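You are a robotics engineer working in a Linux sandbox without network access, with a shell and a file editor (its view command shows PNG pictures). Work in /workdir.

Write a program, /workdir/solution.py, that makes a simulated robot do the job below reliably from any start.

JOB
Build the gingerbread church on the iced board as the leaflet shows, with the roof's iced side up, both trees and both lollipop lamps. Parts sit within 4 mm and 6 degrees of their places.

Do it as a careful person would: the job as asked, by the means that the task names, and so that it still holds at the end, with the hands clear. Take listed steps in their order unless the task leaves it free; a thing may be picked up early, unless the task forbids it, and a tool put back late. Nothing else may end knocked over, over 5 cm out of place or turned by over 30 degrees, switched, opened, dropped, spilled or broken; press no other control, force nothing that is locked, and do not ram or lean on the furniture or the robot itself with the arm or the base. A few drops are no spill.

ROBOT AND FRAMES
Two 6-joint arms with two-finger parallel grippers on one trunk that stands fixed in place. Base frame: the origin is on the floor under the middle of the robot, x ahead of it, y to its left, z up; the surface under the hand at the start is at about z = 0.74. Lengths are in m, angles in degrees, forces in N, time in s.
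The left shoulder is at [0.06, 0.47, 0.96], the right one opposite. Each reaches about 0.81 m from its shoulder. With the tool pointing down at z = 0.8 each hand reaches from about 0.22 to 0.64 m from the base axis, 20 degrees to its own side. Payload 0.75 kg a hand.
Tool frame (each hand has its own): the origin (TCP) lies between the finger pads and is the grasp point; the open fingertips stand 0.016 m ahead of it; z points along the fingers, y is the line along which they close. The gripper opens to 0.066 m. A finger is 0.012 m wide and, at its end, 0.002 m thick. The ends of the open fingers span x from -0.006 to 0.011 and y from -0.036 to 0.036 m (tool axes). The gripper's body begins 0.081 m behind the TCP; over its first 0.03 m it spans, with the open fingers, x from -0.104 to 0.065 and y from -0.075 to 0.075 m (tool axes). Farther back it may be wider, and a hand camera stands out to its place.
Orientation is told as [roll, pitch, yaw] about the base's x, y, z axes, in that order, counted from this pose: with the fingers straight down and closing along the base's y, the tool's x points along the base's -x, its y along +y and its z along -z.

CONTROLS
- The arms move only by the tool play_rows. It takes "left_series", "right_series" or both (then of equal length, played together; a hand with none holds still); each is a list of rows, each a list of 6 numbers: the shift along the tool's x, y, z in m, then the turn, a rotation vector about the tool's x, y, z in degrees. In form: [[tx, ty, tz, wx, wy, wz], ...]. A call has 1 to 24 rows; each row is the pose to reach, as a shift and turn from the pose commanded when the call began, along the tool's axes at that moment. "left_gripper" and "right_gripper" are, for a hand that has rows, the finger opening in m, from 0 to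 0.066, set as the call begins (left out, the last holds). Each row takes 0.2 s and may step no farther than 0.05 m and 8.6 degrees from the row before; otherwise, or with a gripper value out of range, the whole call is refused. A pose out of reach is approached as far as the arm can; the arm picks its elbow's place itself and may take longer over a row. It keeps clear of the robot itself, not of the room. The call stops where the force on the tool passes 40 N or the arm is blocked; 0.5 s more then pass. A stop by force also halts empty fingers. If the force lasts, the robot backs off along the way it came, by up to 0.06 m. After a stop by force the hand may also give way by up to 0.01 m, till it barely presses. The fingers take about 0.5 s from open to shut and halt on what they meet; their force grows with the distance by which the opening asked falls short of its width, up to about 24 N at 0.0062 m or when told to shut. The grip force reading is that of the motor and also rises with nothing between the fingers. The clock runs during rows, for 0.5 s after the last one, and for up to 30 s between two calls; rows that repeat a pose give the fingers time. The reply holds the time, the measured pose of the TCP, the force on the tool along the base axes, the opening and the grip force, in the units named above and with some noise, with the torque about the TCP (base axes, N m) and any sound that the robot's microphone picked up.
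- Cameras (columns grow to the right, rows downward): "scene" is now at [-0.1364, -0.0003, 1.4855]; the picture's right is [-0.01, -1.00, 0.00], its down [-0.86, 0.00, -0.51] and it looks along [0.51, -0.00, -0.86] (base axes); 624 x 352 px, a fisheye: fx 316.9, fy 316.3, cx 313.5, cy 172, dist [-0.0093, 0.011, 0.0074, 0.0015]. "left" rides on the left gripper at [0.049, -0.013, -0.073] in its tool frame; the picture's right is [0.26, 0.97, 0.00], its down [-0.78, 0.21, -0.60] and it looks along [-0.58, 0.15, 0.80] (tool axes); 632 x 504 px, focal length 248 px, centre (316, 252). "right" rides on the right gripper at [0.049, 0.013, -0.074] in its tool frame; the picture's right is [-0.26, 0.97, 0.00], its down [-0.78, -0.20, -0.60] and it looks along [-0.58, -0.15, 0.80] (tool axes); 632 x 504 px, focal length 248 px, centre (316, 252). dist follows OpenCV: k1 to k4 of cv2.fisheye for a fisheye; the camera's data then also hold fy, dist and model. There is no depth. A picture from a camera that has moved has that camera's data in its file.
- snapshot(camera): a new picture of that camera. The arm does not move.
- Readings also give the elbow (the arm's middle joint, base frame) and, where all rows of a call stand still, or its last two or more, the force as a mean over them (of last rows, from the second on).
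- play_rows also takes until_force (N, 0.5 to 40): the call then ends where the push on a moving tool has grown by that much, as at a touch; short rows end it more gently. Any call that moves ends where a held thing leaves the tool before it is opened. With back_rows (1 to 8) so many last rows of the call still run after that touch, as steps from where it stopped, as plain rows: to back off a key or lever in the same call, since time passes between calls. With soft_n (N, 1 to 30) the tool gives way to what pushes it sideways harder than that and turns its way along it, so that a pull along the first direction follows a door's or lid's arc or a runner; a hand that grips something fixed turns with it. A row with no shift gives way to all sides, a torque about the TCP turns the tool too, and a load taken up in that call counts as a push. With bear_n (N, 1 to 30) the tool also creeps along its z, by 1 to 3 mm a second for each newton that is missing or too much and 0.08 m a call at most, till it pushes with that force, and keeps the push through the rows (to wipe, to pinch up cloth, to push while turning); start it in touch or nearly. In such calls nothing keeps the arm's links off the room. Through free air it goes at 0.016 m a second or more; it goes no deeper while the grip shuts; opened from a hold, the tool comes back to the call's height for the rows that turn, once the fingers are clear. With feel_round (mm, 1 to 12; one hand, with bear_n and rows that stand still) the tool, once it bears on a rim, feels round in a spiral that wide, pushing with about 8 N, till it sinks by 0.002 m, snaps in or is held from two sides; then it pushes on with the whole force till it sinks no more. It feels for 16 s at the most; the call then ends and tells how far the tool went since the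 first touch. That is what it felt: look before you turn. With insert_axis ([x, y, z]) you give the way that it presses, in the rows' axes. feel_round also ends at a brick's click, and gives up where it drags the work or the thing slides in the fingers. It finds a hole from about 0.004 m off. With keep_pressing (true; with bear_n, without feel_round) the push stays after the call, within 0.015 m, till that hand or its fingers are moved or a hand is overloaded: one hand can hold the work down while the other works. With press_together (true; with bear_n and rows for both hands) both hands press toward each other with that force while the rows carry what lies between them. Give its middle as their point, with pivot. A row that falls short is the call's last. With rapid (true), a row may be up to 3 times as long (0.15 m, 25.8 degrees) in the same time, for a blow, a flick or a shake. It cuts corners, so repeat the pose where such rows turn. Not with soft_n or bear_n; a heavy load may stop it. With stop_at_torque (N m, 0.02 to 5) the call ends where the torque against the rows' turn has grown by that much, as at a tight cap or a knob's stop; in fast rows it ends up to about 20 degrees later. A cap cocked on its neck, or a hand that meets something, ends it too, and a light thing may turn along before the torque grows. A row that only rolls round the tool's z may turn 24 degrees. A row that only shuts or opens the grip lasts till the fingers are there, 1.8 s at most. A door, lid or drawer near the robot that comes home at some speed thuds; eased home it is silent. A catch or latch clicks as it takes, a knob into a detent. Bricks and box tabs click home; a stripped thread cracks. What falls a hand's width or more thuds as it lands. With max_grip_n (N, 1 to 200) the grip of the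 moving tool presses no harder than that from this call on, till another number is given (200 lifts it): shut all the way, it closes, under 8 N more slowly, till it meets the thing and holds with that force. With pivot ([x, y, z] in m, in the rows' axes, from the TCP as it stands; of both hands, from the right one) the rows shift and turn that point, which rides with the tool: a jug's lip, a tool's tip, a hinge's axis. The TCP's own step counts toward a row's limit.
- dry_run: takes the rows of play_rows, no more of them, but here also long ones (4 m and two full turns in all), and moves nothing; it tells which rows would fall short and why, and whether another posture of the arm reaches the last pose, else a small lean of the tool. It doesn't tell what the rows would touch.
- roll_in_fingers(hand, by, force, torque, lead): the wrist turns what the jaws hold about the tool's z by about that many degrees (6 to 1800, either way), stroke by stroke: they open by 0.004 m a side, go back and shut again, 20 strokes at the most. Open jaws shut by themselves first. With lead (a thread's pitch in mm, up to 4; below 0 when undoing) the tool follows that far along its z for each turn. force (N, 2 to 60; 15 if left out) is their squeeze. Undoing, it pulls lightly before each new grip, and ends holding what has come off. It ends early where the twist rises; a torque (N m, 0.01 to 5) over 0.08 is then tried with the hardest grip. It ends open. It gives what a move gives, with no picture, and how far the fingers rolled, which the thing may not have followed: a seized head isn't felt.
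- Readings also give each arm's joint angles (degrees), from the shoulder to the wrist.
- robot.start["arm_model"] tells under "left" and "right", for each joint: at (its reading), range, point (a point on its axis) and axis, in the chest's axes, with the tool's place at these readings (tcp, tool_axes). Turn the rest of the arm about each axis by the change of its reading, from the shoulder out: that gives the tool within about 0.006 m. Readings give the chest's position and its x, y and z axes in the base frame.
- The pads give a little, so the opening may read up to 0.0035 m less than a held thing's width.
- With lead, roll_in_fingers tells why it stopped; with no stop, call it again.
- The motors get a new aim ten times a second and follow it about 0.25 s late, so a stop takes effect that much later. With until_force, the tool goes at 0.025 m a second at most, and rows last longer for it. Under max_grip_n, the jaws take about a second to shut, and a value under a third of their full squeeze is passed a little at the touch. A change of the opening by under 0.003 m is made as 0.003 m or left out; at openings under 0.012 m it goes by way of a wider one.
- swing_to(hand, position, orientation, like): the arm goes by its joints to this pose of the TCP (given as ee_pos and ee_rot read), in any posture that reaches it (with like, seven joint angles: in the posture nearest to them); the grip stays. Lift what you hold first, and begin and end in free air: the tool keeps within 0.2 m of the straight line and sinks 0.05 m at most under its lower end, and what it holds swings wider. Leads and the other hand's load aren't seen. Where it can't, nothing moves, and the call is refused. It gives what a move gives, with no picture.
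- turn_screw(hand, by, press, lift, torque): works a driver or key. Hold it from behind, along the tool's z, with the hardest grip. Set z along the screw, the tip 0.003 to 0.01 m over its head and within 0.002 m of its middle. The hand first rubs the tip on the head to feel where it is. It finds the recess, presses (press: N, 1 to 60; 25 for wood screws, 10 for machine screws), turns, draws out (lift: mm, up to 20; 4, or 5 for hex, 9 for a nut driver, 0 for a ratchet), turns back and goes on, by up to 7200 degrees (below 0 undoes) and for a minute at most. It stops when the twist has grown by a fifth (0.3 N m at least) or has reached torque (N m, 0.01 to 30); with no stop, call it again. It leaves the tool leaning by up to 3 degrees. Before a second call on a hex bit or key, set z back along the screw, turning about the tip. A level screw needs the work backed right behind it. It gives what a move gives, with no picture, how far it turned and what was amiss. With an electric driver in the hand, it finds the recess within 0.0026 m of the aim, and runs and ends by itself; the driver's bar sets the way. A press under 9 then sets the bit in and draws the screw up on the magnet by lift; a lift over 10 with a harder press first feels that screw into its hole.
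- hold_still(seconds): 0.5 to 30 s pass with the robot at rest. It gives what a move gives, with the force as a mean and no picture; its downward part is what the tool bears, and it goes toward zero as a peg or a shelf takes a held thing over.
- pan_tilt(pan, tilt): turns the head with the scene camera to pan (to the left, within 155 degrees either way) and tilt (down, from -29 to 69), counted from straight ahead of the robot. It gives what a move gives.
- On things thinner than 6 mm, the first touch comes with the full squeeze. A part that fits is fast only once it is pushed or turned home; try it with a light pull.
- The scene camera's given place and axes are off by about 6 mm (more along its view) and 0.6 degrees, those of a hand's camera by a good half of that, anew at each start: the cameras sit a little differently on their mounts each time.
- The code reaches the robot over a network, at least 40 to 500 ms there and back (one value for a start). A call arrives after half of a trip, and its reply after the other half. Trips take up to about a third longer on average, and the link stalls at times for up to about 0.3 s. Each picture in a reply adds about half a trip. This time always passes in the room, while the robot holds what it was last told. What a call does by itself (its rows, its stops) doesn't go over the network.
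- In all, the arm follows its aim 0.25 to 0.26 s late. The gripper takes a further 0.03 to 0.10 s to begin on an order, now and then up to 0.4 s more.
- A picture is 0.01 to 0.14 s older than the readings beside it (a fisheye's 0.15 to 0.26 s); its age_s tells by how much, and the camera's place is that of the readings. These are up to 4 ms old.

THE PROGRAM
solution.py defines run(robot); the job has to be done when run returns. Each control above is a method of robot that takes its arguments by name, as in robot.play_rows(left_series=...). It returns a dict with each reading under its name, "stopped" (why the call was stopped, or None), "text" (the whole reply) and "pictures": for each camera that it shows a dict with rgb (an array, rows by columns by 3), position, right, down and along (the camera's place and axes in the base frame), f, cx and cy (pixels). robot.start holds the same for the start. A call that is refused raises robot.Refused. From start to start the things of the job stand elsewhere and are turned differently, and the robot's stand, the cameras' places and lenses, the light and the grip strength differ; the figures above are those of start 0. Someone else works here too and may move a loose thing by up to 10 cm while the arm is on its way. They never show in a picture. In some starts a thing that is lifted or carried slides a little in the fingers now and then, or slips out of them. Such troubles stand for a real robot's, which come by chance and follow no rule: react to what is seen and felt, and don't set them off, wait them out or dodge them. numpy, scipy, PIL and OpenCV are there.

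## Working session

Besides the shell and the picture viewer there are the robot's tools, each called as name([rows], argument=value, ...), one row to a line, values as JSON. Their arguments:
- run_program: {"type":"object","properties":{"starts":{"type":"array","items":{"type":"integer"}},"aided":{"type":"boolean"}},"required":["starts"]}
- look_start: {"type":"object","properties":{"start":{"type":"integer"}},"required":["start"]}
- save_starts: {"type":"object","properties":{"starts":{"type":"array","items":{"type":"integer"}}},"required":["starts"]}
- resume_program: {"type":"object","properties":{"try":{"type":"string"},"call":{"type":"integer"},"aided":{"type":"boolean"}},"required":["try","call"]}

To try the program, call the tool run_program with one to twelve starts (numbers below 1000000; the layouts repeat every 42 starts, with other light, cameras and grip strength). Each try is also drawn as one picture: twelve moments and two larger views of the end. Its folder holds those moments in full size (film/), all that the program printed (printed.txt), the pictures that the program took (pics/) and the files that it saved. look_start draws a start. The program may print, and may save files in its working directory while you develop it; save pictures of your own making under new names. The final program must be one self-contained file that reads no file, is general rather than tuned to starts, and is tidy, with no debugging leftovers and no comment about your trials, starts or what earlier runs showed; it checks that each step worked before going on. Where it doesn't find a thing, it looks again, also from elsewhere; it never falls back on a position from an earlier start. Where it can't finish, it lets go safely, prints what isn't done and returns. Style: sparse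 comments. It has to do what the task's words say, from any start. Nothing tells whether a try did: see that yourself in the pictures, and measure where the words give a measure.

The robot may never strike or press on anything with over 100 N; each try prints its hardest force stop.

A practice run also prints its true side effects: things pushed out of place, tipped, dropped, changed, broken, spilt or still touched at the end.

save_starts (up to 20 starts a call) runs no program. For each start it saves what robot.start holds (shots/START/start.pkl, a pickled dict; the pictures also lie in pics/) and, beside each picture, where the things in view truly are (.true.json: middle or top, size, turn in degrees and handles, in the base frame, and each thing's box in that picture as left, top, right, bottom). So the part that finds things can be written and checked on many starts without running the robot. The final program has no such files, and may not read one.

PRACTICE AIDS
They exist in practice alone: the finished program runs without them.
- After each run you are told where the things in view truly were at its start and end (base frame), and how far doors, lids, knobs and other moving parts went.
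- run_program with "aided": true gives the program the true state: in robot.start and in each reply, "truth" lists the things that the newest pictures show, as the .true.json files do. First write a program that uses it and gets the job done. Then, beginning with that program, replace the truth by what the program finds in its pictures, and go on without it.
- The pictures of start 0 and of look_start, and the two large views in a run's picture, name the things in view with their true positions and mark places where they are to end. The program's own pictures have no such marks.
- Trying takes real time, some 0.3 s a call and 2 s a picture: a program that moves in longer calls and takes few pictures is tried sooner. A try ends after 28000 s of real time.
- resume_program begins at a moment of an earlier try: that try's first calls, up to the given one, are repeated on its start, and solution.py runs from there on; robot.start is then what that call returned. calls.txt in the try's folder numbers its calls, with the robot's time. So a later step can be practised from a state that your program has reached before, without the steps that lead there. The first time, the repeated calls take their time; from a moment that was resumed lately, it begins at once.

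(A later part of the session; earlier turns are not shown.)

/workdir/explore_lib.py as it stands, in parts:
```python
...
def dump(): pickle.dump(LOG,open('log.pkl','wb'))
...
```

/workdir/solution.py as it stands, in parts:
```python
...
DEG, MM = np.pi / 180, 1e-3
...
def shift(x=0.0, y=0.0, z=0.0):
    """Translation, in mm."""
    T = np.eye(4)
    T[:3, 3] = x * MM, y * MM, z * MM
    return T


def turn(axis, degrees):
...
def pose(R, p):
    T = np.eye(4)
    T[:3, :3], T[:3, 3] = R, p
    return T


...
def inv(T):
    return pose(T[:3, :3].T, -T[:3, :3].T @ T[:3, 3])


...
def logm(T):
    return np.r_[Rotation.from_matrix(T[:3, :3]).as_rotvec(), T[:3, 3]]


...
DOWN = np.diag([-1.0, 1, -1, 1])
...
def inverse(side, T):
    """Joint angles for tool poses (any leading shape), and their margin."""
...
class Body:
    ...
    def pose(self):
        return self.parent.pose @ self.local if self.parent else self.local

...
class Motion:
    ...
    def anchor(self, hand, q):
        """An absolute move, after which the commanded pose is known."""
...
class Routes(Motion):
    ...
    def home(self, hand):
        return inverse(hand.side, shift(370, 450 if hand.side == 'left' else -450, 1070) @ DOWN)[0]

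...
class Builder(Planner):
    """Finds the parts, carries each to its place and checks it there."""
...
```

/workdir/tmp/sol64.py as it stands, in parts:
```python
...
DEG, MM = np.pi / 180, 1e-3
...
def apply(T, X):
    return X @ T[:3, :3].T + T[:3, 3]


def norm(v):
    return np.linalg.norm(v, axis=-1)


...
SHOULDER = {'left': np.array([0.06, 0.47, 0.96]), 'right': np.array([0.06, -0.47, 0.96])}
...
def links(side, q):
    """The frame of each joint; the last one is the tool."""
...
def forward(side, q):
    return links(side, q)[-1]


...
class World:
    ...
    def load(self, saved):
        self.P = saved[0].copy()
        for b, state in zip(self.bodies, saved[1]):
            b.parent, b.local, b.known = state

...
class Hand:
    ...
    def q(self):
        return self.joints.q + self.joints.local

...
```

```bash
cd /workdir && cat src/c_edges.py src/e_world.py
```

```text
# ---------------------------------------------------------------- edges in a picture

# Per hue: log(red/green) and log(blue/green), their spreads, and the correlation between them.
CHROMA = np.array([[0.53, -0.42, 0.10, 0.17, -0.6], [-0.40, -0.62, 0.18, 0.17, 0.0], [0.055, -0.095, 0.04, 0.055, -0.7],
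                   [0.31, -1.65, 0.08, 0.45, -0.3], [0.42, -0.80, 0.055, 0.13, -0.6], [-0.06, 0.03, 0.03, 0.04, -0.6],
                   [0.21, -0.36, 0.045, 0.09, -0.8], [0.12, -0.16, 0.15, 0.15, 0.0], [1.00, -0.12, 0.30, 0.15, 0.0],
                   [0.00, 0.00, 9.00, 9.00, 0.0]], np.float32)
WOOD_RGB = np.array([172.0, 142, 102.5])


def likeness(rgb, hue):
    """How well colours match a hue, from 0 to 1."""
    L = np.log(rgb + 6)
    c = CHROMA[hue]
    u, v = (L[..., 0] - L[..., 1] - c[..., 0]) / c[..., 2], (L[..., 2] - L[..., 1] - c[..., 1]) / c[..., 3]
    miss = (u * u - 2 * c[..., 4] * u * v + v * v) / (1 - c[..., 4] ** 2)
    top = np.maximum(np.maximum(rgb[..., 0], rgb[..., 1]), rgb[..., 2])
    return np.where(hue == BLACK, np.clip((95 - top) / 35, 0, 1), np.clip((top - 18) / 25, 0, 1)) / (1 + (miss / 5) ** 2)


def stripes(hue):
    return [hue, np.where(hue == RED, WHITE, hue)] if np.any(hue == RED) else [hue]


class Picture:
    """A colour-balanced pinhole picture; a fisheye's is straightened."""

    def __init__(self, data, gains):
        rgb = data['rgb'].astype(np.float32) * gains.astype(np.float32)
        self.f, self.centre = data['f'], np.array([data['cx'], data['cy']]) - 0.5
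        if data.get('model') == 'fisheye':
            lens = np.array([[self.f, 0, self.centre[0]], [0, data['fy'], self.centre[1]], [0, 0, 1]])
            self.f, self.centre = 380.0, np.array([480.0, 240.0])
            flat = np.array([[self.f, 0, self.centre[0]], [0, self.f, self.centre[1]], [0, 0, 1]])
            maps = cv2.fisheye.initUndistortRectifyMap(lens, np.array(data['dist']), np.eye(3), flat, (960, 480), cv2.CV_32F)
            rgb = cv2.remap(rgb, *maps, cv2.INTER_LINEAR)
        self.rgb = cv2.GaussianBlur(rgb, (0, 0), 0.7)
        self.size = np.array(self.rgb.shape[1::-1])
        self.maps = {}

    def balance(self, camera):
        """The gains that give the table top its usual colour."""
        top = np.stack(np.meshgrid(np.arange(0.3, 0.65, 0.006), np.arange(-0.45, 0.55, 0.006), [TABLE]), -1)
        pixels = self.pixels(camera, top.reshape(-1, 3))
        L = np.log(self.colours(pixels[:, None])[self.shows(pixels), 0] + 6)
        L, wood = L[L.max(1) > 4.4], np.log(WOOD_RGB + 6)
        found = wood
        for radius in (0.2, 0.12, 0.08, 0.06):
            off = L - found
            near = np.hypot(1.5 * (off[:, 0] - off[:, 1]), off[:, 2] - off[:, 1]) < radius
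            if near.sum() < 200:
                return np.ones(3)
            found = np.median(L[near] - L[near, 1:2], axis=0) + np.median(L[near, 1])
        return WOOD_RGB / (np.exp(found) - 6)

    def pixels(self, camera, X):
        Y = apply(inv(camera), X)
        return Y[..., :2] / np.maximum(Y[..., 2:], 1e-3) * self.f + self.centre

    def rays(self, camera, pixels):
        return unit(np.insert((pixels - self.centre) / self.f, 2, 1, axis=-1)) @ camera[:3, :3].T

    def shows(self, pixels, border=5):
        return ((pixels > border) & (pixels < self.size - border)).all(-1)

    def colours(self, pixels):
        return cv2.remap(self.rgb, pixels.astype(np.float32), None, cv2.INTER_LINEAR, borderMode=cv2.BORDER_REPLICATE)

    def hue_map(self, hue, blur=0):
        if (hue, blur) not in self.maps:
            self.maps[hue, blur] = (cv2.GaussianBlur(self.hue_map(hue), (0, 0), blur) if blur else
                                    np.max([likeness(self.rgb, h) for h in stripes(hue)], axis=0).astype(np.float32))
        return self.maps[hue, blur]

    def hue_at(self, pixels, hues, blur):
        """Likeness to the hues (one per column) at the pixels."""
        result = np.zeros(pixels.shape[:2], np.float32)
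        for hue in set(hues.tolist()):
            at = np.ascontiguousarray(pixels[:, hues == hue], np.float32)
            result[:, hues == hue] = cv2.remap(self.hue_map(hue, blur), at, None, cv2.INTER_LINEAR)
        return result

    def sweep(self, camera, points, hues, T, spans, steps, blur):
        """Slides and turns coloured points over a level grid (x, y, yaw) around the pose T; returns the best fit."""
        x, y, yaws = (np.arange(-(span // step), span // step + 1) * step for span, step in zip(spans, steps))
        slides = np.stack(np.meshgrid(x, y, [0]), -1).reshape(-1, 3) * MM
        best = -1, T
        for yaw in yaws:
            turned = pose((turn('z', yaw) @ T)[:3, :3], T[:3, 3])
            scores = self.hue_at(self.pixels(camera, apply(turned, points) + slides[:, None]), hues, blur).mean(1)
            if scores.max() > best[0]:
                best = scores.max(), moved(turned, slides[scores.argmax()])
        return best


class Outline:
    """The edge samples of one placed shape that a camera should see, with the hues expected beside them."""

    def __init__(self, shape, T, picture, camera, scenery):
        eye, R = apply(inv(T), camera[:3, 3]), T[:3, :3]
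        sight = unit(shape.points - eye)
        f1, f2 = dot(shape.n1, sight), dot(shape.n2, sight)
        sharp, piping = shape.kind != SMOOTH, shape.kind == PIPING
        crease = sharp & (np.maximum(f1, f2) < -0.02)
        k = np.nonzero(np.where(sharp, np.minimum(f1, f2) < -0.35 * piping, np.abs(f1) < 0.131))[0]
        sight, sharp, crease, bulge = sight[k], sharp[k, None], crease[k], unit(shape.n1[k] + shape.n2[k])
        across = np.where(sharp, np.cross(shape.along[k], sight), bulge - sight * f1[k, None])
        facing = norm(across) > 0.2
        across = unit(across) * np.where(dot(across, bulge) < 0, -1, 1)[:, None]
        X = apply(T, shape.points[k] + shape.bevel[k, None] * np.where(crease[:, None], bulge, across))
        across = across @ R.T
        pixels = picture.pixels(camera, X)
        normal = across @ camera[:3, :2]
        scale = picture.f / np.maximum((X - camera[:3, 3]) @ camera[:3, 2], 1e-3) / norm(normal)
        normal = unit(normal)
        ok = np.nonzero(facing & picture.shows(pixels))[0]
        cell = np.c_[pixels[ok] / 2.5, normal[ok] * 1.2].round().astype(int) @ [1, 300, 90000, 450000]
        ok = ok[np.unique(cell, return_index=True)[1]]
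        self.in_view = len(ok)
        offsets = np.array([0, -2.2, 2.2, -4, 4])[:, None, None]
        depth, solid = scenery.cast(picture.rays(camera, pixels[ok] + offsets * normal[ok]).reshape(-1, 3))
        depth, hues = depth.reshape(5, -1) - norm(X[ok] - camera[:3, 3]), scenery.hue[solid].reshape(5, -1)
        owner = scenery.owner[solid].reshape(5, -1)
        hidden = (depth < -1.5 * MM) & (owner != scenery.owner_of(shape, T))
        clear = (depth[0] > -1.5 * MM) & ~hidden[:3].any(0) & ~(hidden & (hues == BLACK)).any(0)
        clear &= ~crease[ok] | (hues[1] == hues[2])
        ok = ok[clear]
        self.index, self.X, self.across, self.scale = k[ok], X[ok], across[ok], scale[ok]
        self.pixels, self.normal, self.crease = pixels[ok], normal[ok], crease[ok]
        self.hue, self.piping = shape.hue[self.index], piping[self.index]
        self.behind = np.where(self.crease, self.hue, hues[2, clear])
        self.faint = (self.behind == self.hue) & ~self.piping
        self.jacobian = np.c_[np.cross(self.X, self.across), self.across] * self.scale[:, None]
        # Samples on one straight edge share their error, so they count for less.
        off_line = np.abs(self.normal @ self.pixels.T - dot(self.normal, self.pixels)[:, None])
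        alike = ((self.normal @ self.normal.T > 0.97) & (off_line < 1.2)).sum(1)
        self.trust = np.where(self.crease, 0.3 + 0.3 * self.piping, 1) / (1 + 0.12 * alike)

    def search(self, picture, span):
        """Finds colour steps (or pale lines) along each normal: their offsets in pixels and how well they fit."""
        steps = np.arange(-span - 2, span + 3)
        C = picture.colours(self.pixels[:, None] + steps[:, None] * self.normal[:, None])
        piping, blue = self.piping[:, None], C[..., 2]
        signal = np.where(piping, blue[:, 1:-1], norm(C[:, 2:] - C[:, :-2]))
        before, peak, after = signal[:, :-2], signal[:, 1:-1], signal[:, 2:]
        self.offsets = steps[2:-2] + np.clip(0.5 * (before - after) / np.minimum(before - 2 * peak + after, -1e-6), -0.5, 0.5)
        contrast = np.maximum(peak - 4 - piping * np.maximum(blue[:, :-4], blue[:, 4:]), 0) / (norm(C[:, 2:-2]) + 30)
        like = np.array([likeness(C, hue[:, None]) for hue in stripes(self.hue)])
        inside, outside, distinct = like[..., :-4], like[..., 4:], (self.behind != self.hue)[:, None]
        fit = np.max((0.03 + inside) * np.where(distinct, 1.05 - outside, 0.05 + 0.5 * outside), axis=0)
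        black = likeness(C, BLACK)
        fit = np.where(piping, 0.7, fit * (1.02 - black[:, 4:] * (self.behind != BLACK)[:, None]))
        dark = np.maximum(np.clip((48 - C[:, span].max(1)) / 15, 0, 1), black[:, span + 4] * (self.behind != BLACK))
        self.plausible = np.maximum(dark, self.faint * np.maximum(inside[0, :, span], black[:, span]))
        self.scores = ((peak > before) & (peak >= after)) * contrast / (contrast + 0.06) * fit

    def match(self, predicted, sigma):
        """Soft assignment: the offset each sample should move by, and its weight."""
        W = self.scores * np.exp(-0.5 * ((self.offsets - predicted[:, None]) / np.reshape(sigma, (-1, 1))) ** 2)
        total = W.sum(1) + 1e-9
        return (W * self.offsets).sum(1) / total, total / (total + 0.12)

    def quality(self):
        """How much of the outline was found, from 0 to 1; an edge in the dark or before its own hue need not show."""
        return np.average(np.maximum(self.weight, 0.5 * self.plausible), weights=np.where(self.faint, 0.25, 1))


# ---------------------------------------------------------------- the estimate of where everything is

def spread(degrees, mm):
    return np.r_[np.ones(3) * degrees * DEG, np.ones(3) * mm * MM]


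def level(degrees, mm, tilt=0.05, height=0.1):
    """The spread of a thing that rests on a level top."""
    return spread((tilt, tilt, degrees), (mm, mm, height))


def sight_error(body, eye):
    """The covariance that one picture leaves at best: little across the line of sight, more along it."""
    ray, radius, A = body.middle - eye[:3, 3], body.shape.radius, adjoint(moved(EYE, body.middle))
    depth, along = 0.2 * MM * min(norm(ray) / radius, 6), np.outer(unit(ray), unit(ray))
    tilt = depth / max(radius, 50 * MM)
    return A @ (block_diag(tilt ** 2 * (np.eye(3) - along), depth ** 2 * along) + np.diag(spread(0.08, 0.12) ** 2)) @ A.T


class Body:
    """Something with a pose relative to its parent, and six places in the world's covariance."""

    def __init__(self, world, kind, parent, local, sigma, shape=None):
        self.kind, self.parent, self.local, self.shape = kind, parent, local, shape or SHAPES.get(kind)
        self.slot = slice(6 * len(world.bodies), 6 * len(world.bodies) + 6)
        self.known, self.fit, self.seen, self.strikes = True, 0.0, 0, 0
        world.bodies.append(self)
        world.P = np.pad(world.P, (0, 6))
        world.loosen(self, sigma)

    @property
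    def pose(self):
        return self.parent.pose @ self.local if self.parent else self.local

    @property
    def middle(self):
        return apply(self.pose, self.shape.middle)

    def twists(self):
        return adjoint(self.pose)

    def nudged(self, local, step):
        return local @ expm(step)


class Joints(Body):
    """The tool pose as read, corrected by an offset per joint (kept in `local`)."""

    def __init__(self, world, side):
        super().__init__(world, 'joints', None, np.zeros(6), np.repeat([0.9, 3.5], 3) * DEG)
        self.side, self.q = side, np.zeros(6)

    @property
    def pose(self):
        return forward(self.side, self.q + self.local)

    def twists(self):
        return joint_twists(self.side, self.q + self.local)

    def nudged(self, local, step):
        return local + step


class World:
    """A Kalman filter over all poses, updated by fitting the shapes' edges to pictures."""

    FAIR, GOOD = 0.35, 0.5

    def __init__(self):
        self.bodies, self.hands, self.P = [], [], np.zeros((0, 0))

    def loosen(self, body, sigma, frame=None):
        """Adds a spread, given in the body's own axes or in those of the pose `frame`."""
        A = np.diag(sigma) if frame is None else adjoint(inv(body.pose) @ frame) * sigma
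        self.P[body.slot, body.slot] += A @ A.T

    def save(self):
        return self.P.copy(), [(b.parent, b.local, b.known) for b in self.bodies]

    def load(self, saved):
        self.P = saved[0].copy()
        for b, state in zip(self.bodies, saved[1]):
            b.parent, b.local, b.known = state

    def attach(self, body, parent, T, sigma, frame=None):
        """Forgets what was known of the body and puts it at the pose T."""
        body.parent, body.local, body.known = parent, inv(parent.pose) @ T if parent else T, True
        self.P[body.slot], self.P[:, body.slot] = 0, 0
        self.loosen(body, sigma, frame)

    def detach(self, body):
        """Lets the body stand by itself, keeping what ties its error to that of the others."""
        F = np.eye(len(self.P))
        F[body.slot] = adjoint(inv(body.pose)) @ self.jacobian(body)
        body.parent, body.local, self.P = None, body.pose, F @ self.P @ F.T

    def fade(self, body, keep, sigma):
        body.local = expm(keep * logm(body.local))
        self.P[body.slot] *= keep
        self.P[:, body.slot] *= keep
        self.loosen(body, sigma * np.sqrt(1 - keep ** 2))

    def jacobian(self, body):
        J = np.zeros((6, len(self.P)))
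        while body:
            J[:, body.slot], body = body.twists(), body.parent
        return J

    def covariance(self, body, seen_from):
        """Of the body's pose relative to another body, in its own axes."""
        J = adjoint(inv(body.pose)) @ (self.jacobian(body) - self.jacobian(seen_from))
        return J @ self.P @ J.T

    def placed(self, without=()):
        return [(b.shape, b.pose) for b in self.bodies if b.shape and b.known and b not in without]

    def scenery(self, eye):
        robot = [(s, T) for hand in self.hands for s, T in hand.placed() if s is not PALM_SHAPE or apart(T, eye)[0] > 120]
        return Scenery(self.placed() + robot, eye[:3, 3])

    def outlines(self, picture, camera, bodies, span):
        eye = camera.pose
        scenery = self.scenery(eye)
        found = {b: Outline(b.shape, b.pose, picture, eye, scenery) for b in bodies}
        found = {b: o for b, o in found.items() if len(o.hue) >= 10}
        for o in found.values() if span else ():
            o.search(picture, span)
        return found

    def doubt(self, body, camera, outline):
        """How far, in pixels, the outline may lie from where it is expected."""
        J = outline.jacobian @ (self.jacobian(body) - self.jacobian(camera))
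        return np.percentile(np.sqrt(np.abs(dot(J @ self.P, J))), 90)

    def absorb(self, picture, camera, bodies):
        """Updates by the sure bodies first, then by the others, leaving out those that don't fit."""
        for b in self.bodies:
            b.fit, b.seen = 0.0, 0
        waiting = [b for b in bodies if b.known]
        while found := self.outlines(picture, camera, waiting, 0):
            sure, saved = [b for b, o in found.items() if self.doubt(b, camera, o) < 3.5], self.save()
            group, least = (sure, self.FAIR) if sure else (list(found), self.GOOD - 0.05)
            guess = None if sure else self.coarse_step(picture, camera, group)
            while group:
                self.update(picture, camera, group, guess=guess)
                if all(b.fit > least for b in group):
                    break
                self.load(saved)
                group = [b for b in group if b.fit > least]
            waiting = [b for b in found if b not in (sure or group or found)]

    def agreement(self):
        """How well the last picture fitted as a whole."""
        return sum(b.fit * b.seen for b in self.bodies) / (sum(b.seen for b in self.bodies) + 10)

    def overlap(self, body, T, others):
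        """How deep, in mm, the body at the pose T would be in the others."""
        pairs = [pair for b in others for pair in ((b, body, inv(b.pose) @ T), (body, b, inv(T) @ b.pose))]
        return -min((a.shape.clearance(b.shape.skin, at, 1) for a, b, at in pairs), default=0)

    def refit(self, picture, camera, body, sigma, frame):
        """Looks farther afield for a body that doesn't fit; keeps the result only if it is possible and clearly better."""
        saved, before = self.save(), (body.fit, body.seen)
        others = [b for b in self.bodies if body.parent and body.parent in (b, b.parent) and b is not body and b.shape and b.known]
        limit = 1.6 + max(self.overlap(body, body.pose, others) - 1, 0)
        for scale in (0.4, 1, 2)[:1 + body.seen // 40]:  # A few edges would fit anywhere.
            self.loosen(body, scale * sigma, frame)
            self.update(picture, camera, [body], guess=self.coarse_step(picture, camera, [body]))
            better = body.fit > max(self.GOOD, before[0] + 0.12) and body.seen > 0.5 * before[1]
            if better and self.overlap(body, body.pose, others) < limit:
                return
            self.load(saved)
        body.fit, body.seen = before

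    def update(self, picture, camera, bodies, spans=(7, 3), guess=None):
        """Fits the bodies' edges; `guess` is a first step for the whole state. Returns the outlines used."""
        before = [b.local for b in self.bodies]
        step, P, found = np.zeros(len(self.P)) if guess is None else guess, self.P, {}
        for span in spans:
            self.restore(before, step)
            found = self.outlines(picture, camera, bodies, span)
            if not found:
                break
            G = np.concatenate([self.jacobian(b) - self.jacobian(camera) for b in found])
            prior, start = G @ self.P @ G.T, (G @ step).reshape(-1, 6)
            blocks = [slice(6 * k, 6 * k + 6) for k in range(len(found))]
            widths = []
            for (b, o), k in zip(found.items(), blocks):
                prior[k, k] += sight_error(b, camera.pose)
                widths.append(np.clip(1.5 * np.sqrt(dot(o.jacobian @ prior[k, k], o.jacobian)), 0.9, span / 2))
            twist = start
            for relax in (1, 1, 0.7, 0.5, 0.35, 0.2, 0) if span > 3 else (1, 0.5, 0, 0):
                H, g = np.zeros_like(prior), np.zeros(len(prior))
                for (b, o), k, width, t, t0 in zip(found.items(), blocks, widths, twist, start):
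                    sigma = 0.9 + relax * (width - 0.9)
                    target, o.weight = o.match(o.jacobian @ (t - t0), sigma)
                    weighted = o.jacobian.T * (o.weight * o.trust / sigma ** 2)
                    H[k, k], g[k] = weighted @ o.jacobian, weighted @ (target + o.jacobian @ t0)
                gain = np.linalg.solve(np.eye(len(g)) + H @ prior, np.c_[g, H])
                twist = (prior @ gain[:, 0]).reshape(-1, 6)
            PG = self.P @ G.T
            step, P = PG @ gain[:, 0], self.P - PG @ gain[:, 1:] @ PG.T
        self.restore(before, step)
        self.P = (P + P.T) / 2
        for b in bodies:
            b.fit, b.seen = (found[b].quality(), len(found[b].hue)) if b in found else (0.0, 0)
        return found

    def restore(self, locals_, step):
        for b, local in zip(self.bodies, locals_):
            b.local = b.nudged(local, step[b.slot])

    def coarse_step(self, picture, camera, bodies):
        """Draws states from the spread and homes in on those in which the outlines have their hues inside only."""
        found, rng = self.outlines(picture, camera, bodies, 0), np.random.default_rng(0)
        samples = [(b, o, k) for b, o in found.items() for k in np.nonzero(o.behind != o.hue)[0]]
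        if len(samples) < 10:
            return None
        samples = [samples[k] for k in rng.choice(len(samples), 260, p=share([len(o.hue) ** -0.5 for _, o, _ in samples]))]
        X, normal, hue = (np.array([getattr(o, name)[k] for _, o, k in samples]) for name in ('X', 'normal', 'hue'))
        values, vectors = np.linalg.eigh(self.P)
        root = vectors * np.sqrt(np.maximum(values, 0))
        twists = {b: ((self.jacobian(b) - self.jacobian(camera)) @ root).T for b in found}
        moves = np.concatenate([np.cross(twists[b][:, :3], o.X[k]) + twists[b][:, 3:] for b, o, k in samples], axis=1)
        modes = np.linalg.eigh(moves @ moves.T)[1][:, -min(6 * len(found), 9):].T
        moves, best = (modes @ moves).astype(np.float32), np.zeros((1, len(modes)))
        wide = int(np.clip(max(self.doubt(b, camera, o) for b, o in found.items()) / 5, 2.5, 6))
        for scale, blur, count in ((1.2, wide + 0.5, 700 * wide), (0.4, wide + 0.5, 400 * wide), (0.25, 2.5, 800),
                                   (0.15, 1.5, 600), (0.08, 1.5, 400), (0.05, 1, 300)):
            z = np.r_[best, best[rng.integers(len(best), size=count)] + scale * rng.standard_normal((count, len(modes)))]
            pixels, out = picture.pixels(camera.pose, X + (z @ moves).reshape(len(z), -1, 3)), (1 + 0.6 * blur) * normal
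            score = picture.hue_at(pixels - out, hue, blur) - picture.hue_at(pixels + out, hue, blur)
            best = z[np.argsort(0.002 * dot(z, z) - score.mean(1))[:12]]
        return root @ (best[0] @ modes)
```

```bash
cd /workdir && grep -n '!!' runs/064_start143/log.txt | cut -c1-600; awk '$1>=868 && $1<=895' runs/064_start143/log.txt | cut -c1-4,16-230; echo; grep -n '!!' runs/064_start52/log.txt | cut -c1-600; cat dbg.py
```

```text
863: 877  2171 2663 !! play_rows None None ['right hand out of reach, approached as far as the arm can: row 4 (row 4: the arm would meet the other arm; short by 0.041 m and 4.0 degrees)'] [0.2835, 0.2616, 0.8185] [0.1703, 0.165, 0.9592]
869: 880  2177 2677 !! play_rows None None ['right hand out of reach, approached as far as the arm can: row 3 (row 3: the arm would meet the other arm; short by 0.041 m and 4.0 degrees)'] [0.284, 0.261, 0.8461] [0.17, 0.1645, 0.9928]
871: 882  2180 2683 !! play_rows None None ['right hand out of reach, approached as far as the arm can: row 1 (row 1: the arm would meet the other arm; short by 0.008 m and 1.0 degrees)'] [0.2842, 0.2606, 0.8464] [0.1701, 0.1642, 0.9931]
873: 884  2183 2688 !! play_rows None None ['right hand out of reach, approached as far as the arm can: row 1 (row 1: the arm would meet the other arm; short by 0.006 m and 1.0 degrees)'] [0.2843, 0.2603, 0.8467] [0.1699, 0.163, 0.996]
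875: 886  2185 2691 !! play_rows None None ['right hand out of reach, approached as far as the arm can: row 2 (row 2: the arm would meet the other arm; short by 0.027 m and 4.0 degrees)'] [0.2844, 0.2602, 0.8469] [0.1733, 0.1542, 1.0008]
877: 888  2187 2697 !! play_rows None None ['right hand out of reach, approached as far as the arm can: row 1 (row 1: the arm would meet the other arm; short by 0.01 m and 1.0 degrees)'] [0.2843, 0.2603, 0.8473] [0.1734, 0.153, 1.0016]
879: 890  2190 2700 !! play_rows None None ['right hand out of reach, approached as far as the arm can: row 4 (row 4: the arm would meet the other arm; short by 0.006 m and 1.0 degrees)'] [0.2843, 0.2601, 0.8476] [0.175, 0.143, 1.0045]
 868 sink part [ -1.7  -0.5   2.1 mm   0.1   0.7  -0.1 deg] step 1.5 f [-0.2 -0.3  2.1] 
 869 sink part [ -1.7  -0.6   0.7 mm   0.1   0.7  -0.1 deg] step 1.5 f [-0.2  1.6  2. ] 
 870 sink part [ -2.0  -0.4  -0.4 mm   0.1   0.7  -0.1 deg] step 1.5 f [0.  0.5 1.9] 
 871 sink part [ -2.1  -0.6  -1.9 mm   0.1   0.8  -0.1 deg] step 2.0 f [-1.   1.5  3. ] 
 871 peck lollipop 9 through (10.8s)
 872 look r bo0:60/152 ritr2:48/157 nawa3:74/34 nawa4:56/52 ga6:50/38 ropa7:67/16 ropa8:68/239 lotrha14:55/76 lotrha15:67/116 uptrha16:49/80 uptrha17:55/117 lo21:65/37 
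 873 look l bo0:78/69 letr1:70/19 ga5:62/67 ropa8:58/86 lotowa10:66/59 lotowa11:78/70 uptowa13:77/39 uptrha16:76/31 lo21:65/82 lo22:76/39 (4.3s)
 876 look r bo0:50/134 nawa4:54/41 ga5:48/44 ropa8:61/97 lotowa10:49/29 uptowa13:63/35 lotrha14:51/62 lotrha15:62/71 uptrha16:49/95 uptrha17:55/105 lo21:44/29 lo22:49/86 (14.3s)
 876 uncertainty 2.85 
 877 !! play_rows None None ['right hand out of reach, approached as far as the arm can: row 4 (row 4: the arm would meet the other arm; short by 0.041 m and 4.0 degrees)'] [0.2835, 0.2616, 0.8185] [0.1703, 0.165, 0.959
 878 anchor right adrift False off [-0.01 -0.06  0.09  0.1  -0.2   0.19] 
 878 FAILED in watch the right arm stopped: out of reach
 878 FAILED in measure_held the right arm stopped: out of reach
 879 line l off [  0.2  -0.5   0.5 mm  -0.2  -0.1  -0.0 deg] f [ 0.3 -0.5 -3.8] part [ -0.7  -0.2  22.5 mm   0.2   0.2  -0.4 deg] 
 879 FAILED in seat the right arm stopped: out of reach
 880 !! play_rows None None ['right hand out of reach, approached as far as the arm can: row 3 (row 3: the arm would meet the other arm; short by 0.041 m and 4.0 degrees)'] [0.284, 0.261, 0.8461] [0.17, 0.1645, 0.9928]
 881 anchor right adrift False off [ 0.01 -0.01 -0.03  0.17 -0.03  0.08] 
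 882 !! play_rows None None ['right hand out of reach, approached as far as the arm can: row 1 (row 1: the arm would meet the other arm; short by 0.008 m and 1.0 degrees)'] [0.2842, 0.2606, 0.8464] [0.1701, 0.1642, 0.99
 883 anchor right adrift False off [ 0.03  0.03 -0.09  0.12  0.13  0.01] 
 884 !! play_rows None None ['right hand out of reach, approached as far as the arm can: row 1 (row 1: the arm would meet the other arm; short by 0.006 m and 1.0 degrees)'] [0.2843, 0.2603, 0.8467] [0.1699, 0.163, 0.996
 885 anchor right adrift False off [ 0.03  0.06 -0.12  0.12  0.13  0.01] 
 886 !! play_rows None None ['right hand out of reach, approached as far as the arm can: row 2 (row 2: the arm would meet the other arm; short by 0.027 m and 4.0 degrees)'] [0.2844, 0.2602, 0.8469] [0.1733, 0.1542, 1.00
 887 anchor right adrift False off [-0.02 -0.07  0.1   0.2  -0.06 -0.02] 
 888 !! play_rows None None ['right hand out of reach, approached as far as the arm can: row 1 (row 1: the arm would meet the other arm; short by 0.01 m and 1.0 degrees)'] [0.2843, 0.2603, 0.8473] [0.1734, 0.153, 1.0016
 889 anchor right adrift False off [-0.02 -0.05  0.1   0.16 -0.08  0.07] 
 890 !! play_rows None None ['right hand out of reach, approached as far as the arm can: row 4 (row 4: the arm would meet the other arm; short by 0.006 m and 1.0 degrees)'] [0.2843, 0.2601, 0.8476] [0.175, 0.143, 1.0045
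 891 anchor right adrift False off [ 0.01  0.02 -0.06  0.3   0.12 -0.18] 
 894 line l off [  1.3   0.3  -1.1 mm   0.0  -0.1   0.3 deg] f [-6.4 -2.4  2.8]  
 894 lose lollipop 

919: 960  2689 2926 !! play_rows None None ['left hand out of reach, approached as far as the arm can: row 7 (row 7: the arm would meet the other arm; short by 0.007 m and 0.0 degrees)'] [0.2803, 0.1617, 0.8409] [0.1634, 0.0826, 0.8646]
import pickle, time, traceback, base64, zlib, sys
LOG = open('log.txt', 'w')
STOP_AFTER, STATE, SKIP = 99, None, ()
#OPTIONS
np.set_printoptions(suppress=True, linewidth=220, precision=2)


class Tap:
    def __init__(s, robot):
        s.robot, s.start, s.Refused, s.n, s.truth, s.clock, s.t0 = robot, robot.start, robot.Refused, 0, [], 0, time.time()

    def __getattr__(s, name):
        def call(**k):
            s.n += 1
            r = getattr(s.robot, name)(**k)
            s.truth, s.clock = r.get('truth', s.truth) if name == 'snapshot' else s.truth, r.get('clock', s.clock)
            if r['stopped'] or 'sound' in r or 'out of reach' in r['text']:
                say('!!', name, r['stopped'], r.get('sound'), [l for l in r['text'].split('\n') if not l.startswith(('left_', 'right_', 'chest', 'head', 'clock', 'left joints', 'right joints'))], r['left_ee_pos'], r['right_ee_pos'])
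            return r
        return call


def say(*a):
    print('%4d %5.0f %4.0f' % (TAP.n, TAP.clock, time.time() - TAP.t0), *a, file=LOG, flush=True)


def six(T):
    d = logm(T)
    return '[%5.1f %5.1f %5.1f mm %5.1f %5.1f %5.1f deg]' % (*d[3:] / MM, *d[:3] / DEG)


def traced(name, show):
    inner = getattr(Builder, name)

    def outer(s, *a, **k):
        t = time.time()
        try:
            r = inner(s, *a, **k)
        except Failed as e:
            say('FAILED in', name, e)
            raise
        text = show(s, r, *a, **k)
        if text:
            say(name, text, '(%.1fs)' % (time.time() - t) if time.time() - t > 4 else '')
        return r
    setattr(Builder, name, outer)


def show_look(s, picture, hand, *a, **k):
    if picture is None:
        return 'REJECTED %.2f' % s.world.agreement()
    seen = [b for b in s.things if b.seen]
    found = s.world.outlines(picture, hand.camera, seen, 3)
    im = cv2.resize(np.clip(picture.rgb, 0, 255).astype(np.uint8), None, fx=2, fy=2, interpolation=cv2.INTER_CUBIC)
    for o in found.values():
        for p, w in zip(o.pixels, o.match(np.zeros(len(o.hue)), 0.9)[1]):
            cv2.circle(im, tuple(((p * 2 + .5) * 16).round().astype(int)), 14, (0, 255, 255) if w > .4 else (255, 0, 255), -1, cv2.LINE_AA, 4)
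    cv2.imwrite('v%04d.jpg' % TAP.n, im[::-1, ::-1, ::-1], [cv2.IMWRITE_JPEG_QUALITY, 80])
    short = lambda b: ''.join(w[:2] for w in b.kind.split()) + str(s.things.index(b))
    return hand.side[0] + ' ' + ' '.join('%s:%.0f/%d' % (short(b), 100 * b.fit, b.seen) for b in seen)


def true_error(s, b):
    d = [(np.array(t['centre']) - b.middle, t.get('tilt'), t['yaw']) for t in TAP.truth if t['name'].split()[-1] == b.kind.split()[-1]]
    d = min(d, key=lambda x: norm(x[0])) if d else None
    return '%s tilt %s yaw %s' % ((d[0] / MM).round(1), d[1], d[2]) if d and norm(d[0]) < 0.05 else '-'


def checkpoint(s):
    W, ix = s.world, lambda b: None if b is None else s.world.bodies.index(b)
    state = dict(n=TAP.n, P=W.P, bodies=[(ix(b.parent), b.local, b.known) for b in W.bodies], parts=[ix(g.part) for g in ALL_GOALS],
                 hands=[({k: v for k, v in vars(h).items() if isinstance(v, (np.ndarray, int, float))}, ix(h.held), h.joints.q) for h in s.hands],
                 own={k: v for k, v in vars(s).items() if k in ('gains', 'leaflet_anchor', 'surveyed')},
                 start={**{k: v for k, v in TAP.start.items() if '_ee_' in k}, 'pictures': {c: {**p, 'rgb': p['rgb'].shape} if not isinstance(p['rgb'], tuple) else p for c, p in TAP.start['pictures'].items()}})
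    for p in state['start']['pictures'].values():
        p['rgb'] = p['rgb'] if isinstance(p['rgb'], tuple) else p['rgb'].shape
    pickle.dump(state, open('state%04d.pkl' % TAP.n, 'wb'))
    say('checkpoint', TAP.n)


def restore(s, state):
    W = s.world
    W.P, TAP.n = state['P'], state['n']
    for b, (parent, local, known) in zip(W.bodies, state['bodies']):
        b.parent, b.local, b.known = None if parent is None else W.bodies[parent], local, known
    for g, k in zip(ALL_GOALS, state['parts']):
        g.part = None if k is None else W.bodies[k]
    for h, (values, held, q) in zip(s.hands, state['hands']):
        vars(h).update({k: v for k, v in values.items() if np.shape(v) == np.shape(getattr(h, k))})
        h.held, h.joints.q = None if held is None else W.bodies[held], q
    vars(s).update(state['own'])


def part_off(s, hand):
    goal, release = s.now
    B, got = s.board.pose, hand.held.pose @ inv(release)
    want = B @ goal.target((got - B @ goal.target())[2, 3] / MM)
    return six(pose(B[:3, :3].T @ got[:3, :3] @ want[:3, :3].T @ B[:3, :3], B[:3, :3].T @ (got - want)[:3, 3]))


def show_line(s, ok, hand, T, *a, **k):
    e = pose((hand.tool.pose @ inv(T))[:3, :3], (hand.tool.pose - T)[:3, 3])
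    extra = 'part ' + part_off(s, hand) if hand.held and getattr(s, 'now', None) else ''
    return '%s off %s f %s %s' % (hand.side[0], six(e), np.array(s.reply[hand.side + '_ft_force']), extra)


inner_seat, inner_install = Builder.seat, Builder.install


def seat(s, goal, hand, release, **k):
    s.now = goal, release
    try:
        return inner_seat(s, goal, hand, release, **k)
    finally:
        s.now = None


def install(s, goal):
    k = ALL_GOALS.index(goal)
    checkpoint(s)
    if k >= STOP_AFTER:
        raise SystemExit
    say('=====', k, goal.kind)
    inner_install(s, goal)
    if goal.part:
        say('placed', k, goal.kind, six(inv(goal.at) @ goal.part.local), 'true-est', true_error(s, goal.part))


Builder.seat, Builder.install = seat, install
traced('look', show_look)
traced('line', show_line)
def show_sink(s, r, hand, mm):
    goal, release = s.now
    return 'part %s step %.1f f %s' % (part_off(s, hand), mm, np.array(s.reply[hand.side + '_ft_force']))


traced('sink', show_sink)
traced('peck', lambda s, r, goal, hand, place, top, bottom: '%s %s %s' % (goal.kind, top, 'through' if r else 'CAUGHT'))
traced('grip', lambda s, r, hand, opening, *a, **k: '%s %s -> %.1f %.1f N' % (hand.side[0], opening, hand.opening, hand.force))
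traced('hunt', lambda s, r, b, *a, **k: '%s %s %.2f %s %s' % (b.kind, b.middle.round(3) * 1000, b.fit, b.pose[:3, 2], true_error(s, b)) if r else '')
traced('plan', lambda s, r, part, goal: '' if not isinstance(part, Body) else 'NONE' if not r[0] else ' > '.join('%s %s dir %s' % (h.side[0], (G[:3, 3] / MM).round(0), G[:3, 2]) for h, G, w, at in r[0]) + ' release ' + six(r[1]) + ' cost %.1f' % r[2])
traced('take', lambda s, r, hand, part, G, w: '%s %s' % (part.kind, six(inv(G) @ inv(part.local))))
traced('survey', lambda s, r: ' '.join('\n   %s %s %s' % (h.side, h.joints.local / DEG, six(inv(h.mount) @ h.camera.local)) for h in s.hands) + ' '.join('\n   %s %s %s' % (b.kind, b.known, b.middle.round(4) * 1000) for b in [s.board] + s.parts[-4:]))
traced('confirm', lambda s, r, b, *a, **k: '%s %s true-est %s' % (b.kind, r, true_error(s, b)))
traced('straighten', lambda s, r, g: '%s %s' % (g.kind, g.part and six(inv(g.at) @ g.part.local)))
traced('anchor', lambda s, r, h, q: '%s adrift %s off %s' % (h.side, h.adrift, (h.joints.q - q) / DEG))
traced('calibrate', lambda s, r, *a: str(r))
traced('put_aside', lambda s, r, *a, **k: str(r))
traced('watch', lambda s, r, *a, **k: '' if r else 'NOVIEW')
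traced('inspect', lambda s, r: 'done')
traced('seat', lambda s, r, *a, **k: '')
traced('lose', lambda s, r, b: b.kind)
traced('search', lambda s, r, b: b.kind)
traced('measure_held', lambda s, r, hand, *a, **k: '%s in hand %s true-est %s' % (hand.held.kind, six(inv(hand.held.local)), true_error(s, hand.held)))
traced('carry', lambda s, r, *a: '')
traced('close_on', lambda s, r, *a: '')
traced('uncertainty', lambda s, r, e: '%.2f' % r)
traced('draw_board_near', lambda s, r: '%s %.1f' % (s.board.pose[:3, 3] * 1000, heading(s.board.pose)))


inner_follow, MOVES = Motion.follow, []


def follow(s, hand, path, *a, **k):
    q0 = hand.joints.q.copy()
    inner_follow(s, hand, path, *a, **k)
    if sys._getframe(2).f_code.co_name == 'peck':
        say('line', show_line(s, 0, hand, forward(hand.side, path[-1])))
    MOVES.append((TAP.n, hand.side, q0, np.array(path) - hand.joints.local, hand.command.copy(), hand.joints.q.copy(), hand.held and hand.held.kind))


Motion.follow = follow


def run(robot):
    global TAP, ALL_GOALS
    TAP = Tap(robot)
    state = STATE and pickle.loads(zlib.decompress(base64.b64decode(STATE)))
    if state:
        TAP.start = {**state['start'], 'pictures': {c: {**p, 'rgb': np.zeros(p['rgb'], np.uint8)} for c, p in state['start']['pictures'].items()}}
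    builder = Builder(TAP)
    ALL_GOALS = list(builder.goals)
    builder.goals = [g for k, g in enumerate(ALL_GOALS) if k not in SKIP]
    try:
        if state:
            restore(builder, state)
            builder.survey = builder.draw_board_near = builder.clear_site = lambda: None
        try:
            builder.build()
        except Failed as e:
            print('Giving up:', e)
        builder.finish()
        for k, g in enumerate(ALL_GOALS):
            if g.part:
                say('final', k, g.kind, six(inv(g.at) @ g.part.local), 'miss %.2f' % g.miss())
        if TAP.truth:
            for name in ('scene', 'left', 'right'):
                TAP.snapshot(camera=name)
                say('truth', name, TAP.truth)
    except SystemExit:
        pass
    except Exception:
        say(traceback.format_exc())
        print(traceback.format_exc()[-600:])
    pickle.dump(MOVES, open('moves.pkl', 'wb'))
    say('end', [h.joints.local / DEG for h in builder.hands])
    print('calls', TAP.n, 'real %.0f s' % (time.time() - TAP.t0), 'cpu %.0f' % time.process_time())
```

```bash
cd /workdir && grep -l 'other arm' runs/*/log.txt; grep -h 'other arm' runs/*/log.txt | cut -c1-420 | head -30; cat rp.py clr.py
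```

```text
runs/064_start143/log.txt
runs/064_start52/log.txt
 877  2171 2663 !! play_rows None None ['right hand out of reach, approached as far as the arm can: row 4 (row 4: the arm would meet the other arm; short by 0.041 m and 4.0 degrees)'] [0.2835, 0.2616, 0.8185] [0.1703, 0.165, 0.9592]
 880  2177 2677 !! play_rows None None ['right hand out of reach, approached as far as the arm can: row 3 (row 3: the arm would meet the other arm; short by 0.041 m and 4.0 degrees)'] [0.284, 0.261, 0.8461] [0.17, 0.1645, 0.9928]
 882  2180 2683 !! play_rows None None ['right hand out of reach, approached as far as the arm can: row 1 (row 1: the arm would meet the other arm; short by 0.008 m and 1.0 degrees)'] [0.2842, 0.2606, 0.8464] [0.1701, 0.1642, 0.9931]
 884  2183 2688 !! play_rows None None ['right hand out of reach, approached as far as the arm can: row 1 (row 1: the arm would meet the other arm; short by 0.006 m and 1.0 degrees)'] [0.2843, 0.2603, 0.8467] [0.1699, 0.163, 0.996]
 886  2185 2691 !! play_rows None None ['right hand out of reach, approached as far as the arm can: row 2 (row 2: the arm would meet the other arm; short by 0.027 m and 4.0 degrees)'] [0.2844, 0.2602, 0.8469] [0.1733, 0.1542, 1.0008]
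 888  2187 2697 !! play_rows None None ['right hand out of reach, approached as far as the arm can: row 1 (row 1: the arm would meet the other arm; short by 0.01 m and 1.0 degrees)'] [0.2843, 0.2603, 0.8473] [0.1734, 0.153, 1.0016]
 890  2190 2700 !! play_rows None None ['right hand out of reach, approached as far as the arm can: row 4 (row 4: the arm would meet the other arm; short by 0.006 m and 1.0 degrees)'] [0.2843, 0.2601, 0.8476] [0.175, 0.143, 1.0045]
 960  2689 2926 !! play_rows None None ['left hand out of reach, approached as far as the arm can: row 7 (row 7: the arm would meet the other arm; short by 0.007 m and 0.0 degrees)'] [0.2803, 0.1617, 0.8409] [0.1634, 0.0826, 0.8646]
"""Offline access to a run's pictures with the world of a checkpoint."""
from dev import *
import json
class Still:
    class Refused(Exception): pass
def builder(run,n):
    st=pickle.load(open(f'runs/{run}/state{n:04d}.pkl','rb'));R=Still()
    R.start={**st['start'],'pictures':{c:{**p,'rgb':np.zeros(p['rgb'],np.uint8)} for c,p in st['start']['pictures'].items()}}
    B=Builder(R);W=B.world;W.P=st['P'].copy()
    for b,(parent,local,known) in zip(W.bodies,st['bodies']): b.parent,b.local,b.known=None if parent is None else W.bodies[parent],local,known
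    for g,k in zip(B.goals,st['parts']): g.part=None if k is None else W.bodies[k]
    for h,(values,held,q) in zip(B.hands,st['hands']):
        vars(h).update({k:v for k,v in values.items() if np.shape(v)==np.shape(getattr(h,k))});h.held,h.joints.q=None if held is None else W.bodies[held],q
    vars(B).update(st['own']);B.run=run
    calls=[l.split() for l in open(f'runs/{run}/calls.txt')];ids=[int(c[0]) for c in calls if 'snapshot' in c[-1]]
    B.files=dict(zip(ids,[f for f in sorted(glob.glob(f'runs/{run}/pics/*.json'),key=lambda f:int(os.path.basename(f).split('_')[0])) if '/000_' not in f and 'true' not in f]))
    B.moves=pickle.load(open(f'runs/{run}/moves.pkl','rb'))
    return B
def shot(B,n):
    f=B.files[n];d=json.load(open(f));d['rgb']=load(f[:-4]+'png');side=f[:-5].split('_')[-1];hand=B.hands[SIDES.index(side)]
    for m in B.moves:
        if m[0]<=n: B.hands[SIDES.index(m[1])].joints.q=m[5]
    B.robot.snapshot=lambda camera:{'pictures':{camera:d}}
    return hand
"""Clearance of the commanded and reached postures of a run against the world of a checkpoint."""
from rp import *
run,cp,a,b=sys.argv[1],int(sys.argv[2]),int(sys.argv[3]),int(sys.argv[4])
B=builder(run,cp)
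for n,side,q0,path,cmd,q1,held in B.moves:
    if a<=n<=b:
        h=B.hands[SIDES.index(side)];res=[]
        for p in B.things:
            if p.known and p.kind!=held:
                o=Obstacles([(p.shape,p.pose)])
                c=min(o.clearance(h.skin(q+h.joints.local,20,False),reach=30) for q in path[::2].tolist()+[path[-1]] for q in [np.array(q)])
                if c<10: res.append('%s %.0f'%(p.kind,c))
        print(n,side,held,(path[-1]/DEG).round(0),res)
```

```bash
cd /workdir && cat dev.py | head -20; cat > aa.py <<'EOF'
"""Segment distances between the arms in the moves of runs."""
from dev import *
import sys
def segs(side,q):
    f=links(side,q); el=f[2][:3,3]; wr=f[4][:3,3]; T=f[5]
    return {'up':(SHOULDER[side],el),'fore':(el,wr),'hand':(wr,apply(T,np.array([0,0,-0.08]))),'fing':(apply(T,np.array([0,0,-0.08])),T[:3,3])}
t=np.linspace(0,1,25)[:,None]
def dists(ql,qr):
    A,B=segs('left',ql),segs('right',qr)
    return {(a,b):norm((A[a][0]+t*(A[a][1]-A[a][0]))[:,None]-(B[b][0]+t*(B[b][1]-B[b][0]))).min()/MM for a in A for b in B}
if __name__=='__main__':
    rows=[]
    for f in sorted(glob.glob('runs/06[2-4]*/moves.pkl')):
        M=pickle.load(open(f,'rb')); q={}
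        for n,side,q0,path,cmd,q1,held in M:
            q[side]=q1
            if len(q)==2:
                for p in list(path[::3])+[q1]:
                    qq=dict(q); qq[side]=p
                    if norm(forward('left',qq['left'])[:3,3]-forward('right',qq['right'])[:3,3])>0.45: continue
                    d=dists(qq['left'],qq['right'])
                    rows.append((f[5:-10],n,d))
    pickle.dump(rows,open('tmp/aa.pkl','wb'))
    for k in rows[0][2]:
        s=sorted(rows,key=lambda r:r[2][k])
        seen=[];out=[]
        for r in s:
            if (r[0],r[1]//10) not in seen:
                seen.append((r[0],r[1]//10)); out.append('%.0f(%s:%d)'%(r[2][k],r[0][9:],r[1]))
            if len(out)>5: break
        print(k,*out)
EOF
time python3 aa.py; grep -n "^87[5-9] \|^88[0-2] " runs/064_start143/calls.txt | cut -c1-200; ls runs/064_start143 | grep -v '^v\|^state'
```

```text
import sys,pickle,time,glob,os
os.environ['OMP_NUM_THREADS']='1'
for f in sorted(glob.glob('/workdir/src/*.py')): exec(compile(open(f).read(),f,'exec'))
from tools import snaps,save,grid,label,log,start,truth,load
np.set_printoptions(suppress=True,linewidth=200,precision=2)
def draw(pic,found,scale=1,flip=True):
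    im=cv2.resize(np.clip(pic.rgb,0,255).astype(np.uint8),None,fx=scale,fy=scale,interpolation=cv2.INTER_CUBIC)
    for o in found.values():
        for p,ww in zip(o.pixels,getattr(o,'weight',np.ones(len(o.pixels)))): cv2.circle(im,tuple((((p+.5)*scale-.5)*16).round().astype(int)),int(6*scale),(0,255,255) if ww>.4 else (255,0,255),-1,cv2.LINE_AA,4)
    return np.ascontiguousarray(im[::-1,::-1]) if flip else im
def true_layout(s):
    t=truth(s);g=lambda n:[x for x in t if x['name']==n]
    nv=sorted(g('nave wall'),key=lambda x:x['centre'][1])[0];tw=sorted(g('tower wall'),key=lambda x:-x['centre'][1]);b=g('iced cake board')[0]
    d=np.array(tw[0]['centre'])-tw[3]['centre'];yaw=np.arctan2(-d[0],d[1])/DEG
    P=lambda c,y:shift(c[0]*1e3,c[1]*1e3,748)@turn('z',y)
    return {'left tray':P(nv['centre'],nv['yaw']),'right tray':P(tw[0]['centre'],yaw),'board':shift(z=2)@P(b['centre'],b['yaw'])}
('up', 'up') 460(167:921) 464(167:909) 473(156:726) 473(84:673) 474(156:715) 477(116:458)
('up', 'fore') 186(91:795) 187(91:801) 190(85:737) 191(91:782) 192(85:742) 195(91:778)
('up', 'hand') 186(91:795) 187(91:801) 189(116:458) 190(85:737) 191(91:782) 192(85:742)
('up', 'fing') 180(167:1123) 188(116:462) 189(116:458) 191(111:377) 221(90:208) 228(90:234)
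('fore', 'up') 188(167:921) 192(84:673) 193(167:909) 212(142:210) 215(142:206) 216(142:199)
('fore', 'fore') 126(167:902) 129(85:273) 149(85:737) 151(121:879) 151(84:673) 153(85:742)
('fore', 'hand') 116(167:1022) 118(143:875) 121(143:862) 125(85:273) 126(116:458) 131(52:950)
('fore', 'fing') 75(143:875) 76(143:862) 76(52:950) 81(167:1022) 86(167:1126) 89(143:636)
('hand', 'up') 188(167:921) 192(84:673) 193(142:210) 193(167:909) 208(142:203) 209(142:199)
('hand', 'fore') 126(167:902) 127(104:1026) 129(85:273) 131(91:725) 134(84:673) 136(167:921)
('hand', 'hand') 116(167:1022) 117(143:774) 120(156:330) 121(143:862) 122(156:328) 122(143:875)
('hand', 'fing') 62(103:760) 69(92:96) 70(116:769) 71(92:101) 71(116:772) 75(143:862)
('fing', 'up') 188(167:929) 193(142:210) 212(142:177) 218(142:203) 219(142:199) 227(84:673)
('fing', 'fore') 85(104:1026) 94(91:725) 98(167:929) 108(167:775) 113(85:657) 114(92:669)
('fing', 'hand') 72(143:774) 73(167:272) 74(143:309) 77(92:291) 78(52:329) 78(92:289)
('fing', 'fing') 13(104:594) 15(91:636) 16(52:655) 18(91:641) 19(52:660) 22(116:598)
875:875 2162.2 s play_rows
876:876 2162.3 s snapshot
877:877 2170.9 s play_rows
878:878 2171.6 s swing_to
879:879 2174.4 s play_rows
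880:880 2177.3 s play_rows
881:881 2178.1 s swing_to
882:882 2180.0 s play_rows
calls.txt
film
film.png
log.txt
moves.pkl
pics
printed.txt
solution.py
real	0m52.606s
user	0m50.693s
sys	0m1.822s
```

```bash
cd /workdir && cat build.py mk.py && cat > x_guard.py <<'EOF'

import pickle
def run(robot):
    B = Builder(robot); L, R = B.hands; rng = np.random.default_rng(1); out = []
    for h in B.hands: B.anchor(h, B.home(h))
    for T in (shift(330, 130, 1000) @ turn('z', -60) @ turn('y', -60) @ DOWN, shift(400, 100, 1000) @ DOWN, shift(300, 50, 1020) @ turn('z', -90) @ turn('y', -75) @ DOWN):
        q, m = inverse('left', T); print('margin', m)
        B.anchor(L, q)
        fr = links('left', L.joints.q); n = 0
        while n < 70:
            a, b = (fr[2], fr[4]) if n % 3 else (fr[4], fr[5])
            p = a[:3, 3] + rng.uniform(0.2, 1) * (b[:3, 3] - a[:3, 3]) + rng.normal(0, 0.03, 3)
            G = pose(Rotation.random(random_state=rng).as_matrix(), p) @ shift(z=rng.uniform(0, 200) * (n % 2))
            q1, m = inverse('right', G)
            if m < 8: continue
            q0 = R.command
            qs = [q0 + t * (q1 - q0) for t in np.r_[0.2, 0.35, np.linspace(0.5, 1, 22)]]
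            origin = forward('right', q0)
            rows = [np.r_[t[3:], t[:3] / DEG].tolist() for t in (logm(inv(origin) @ forward('right', q)) for q in qs)]
            try:
                r = robot.dry_run(right_series=rows)
            except robot.Refused as e:
                print('refused', e); n += 1; continue
            out.append((L.joints.q.copy(), qs, r['text'])); n += 1
    pickle.dump(out, open('guard.pkl', 'wb'))
    for o in out[:3]: print(o[2][:600])
EOF
python3 build.py x_guard.py && tail -3 solution.py
```

```text
import glob,sys
src=''.join(open(f).read() for f in sorted(glob.glob('/workdir/src/*.py')))
for extra in sys.argv[1:]: src+='\n\n'+open(extra).read()
open('/workdir/solution.py','w').write(src)
"""mk.py [stop=N] [state=runs/X/stateNNNN.pkl] [skip=1,2] [extra=file]: builds solution.py with the debug layer."""
import glob,sys,base64,zlib
o=dict(a.split('=') for a in sys.argv[1:]);t=''
if 'stop' in o: t+='STOP_AFTER = %s\n'%o['stop']
if 'skip' in o: t+='SKIP = (%s,)\n'%o['skip']
if 'state' in o: t+='STATE = %r\n'%base64.b64encode(zlib.compress(open(o['state'],'rb').read())).decode()
src=''.join(open(f).read() for f in sorted(glob.glob('/workdir/src/*.py')))+'\n\n'+open('/workdir/dbg.py').read().replace('#OPTIONS\n',t)
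if 'extra' in o: src+='\n\n'+open(o['extra']).read()
open('/workdir/solution.py','w').write(src);compile(src,'solution.py','exec')
            out.append((L.joints.q.copy(), qs, r['text'])); n += 1
    pickle.dump(out, open('guard.pkl', 'wb'))
    for o in out[:3]: print(o[2][:600])
```

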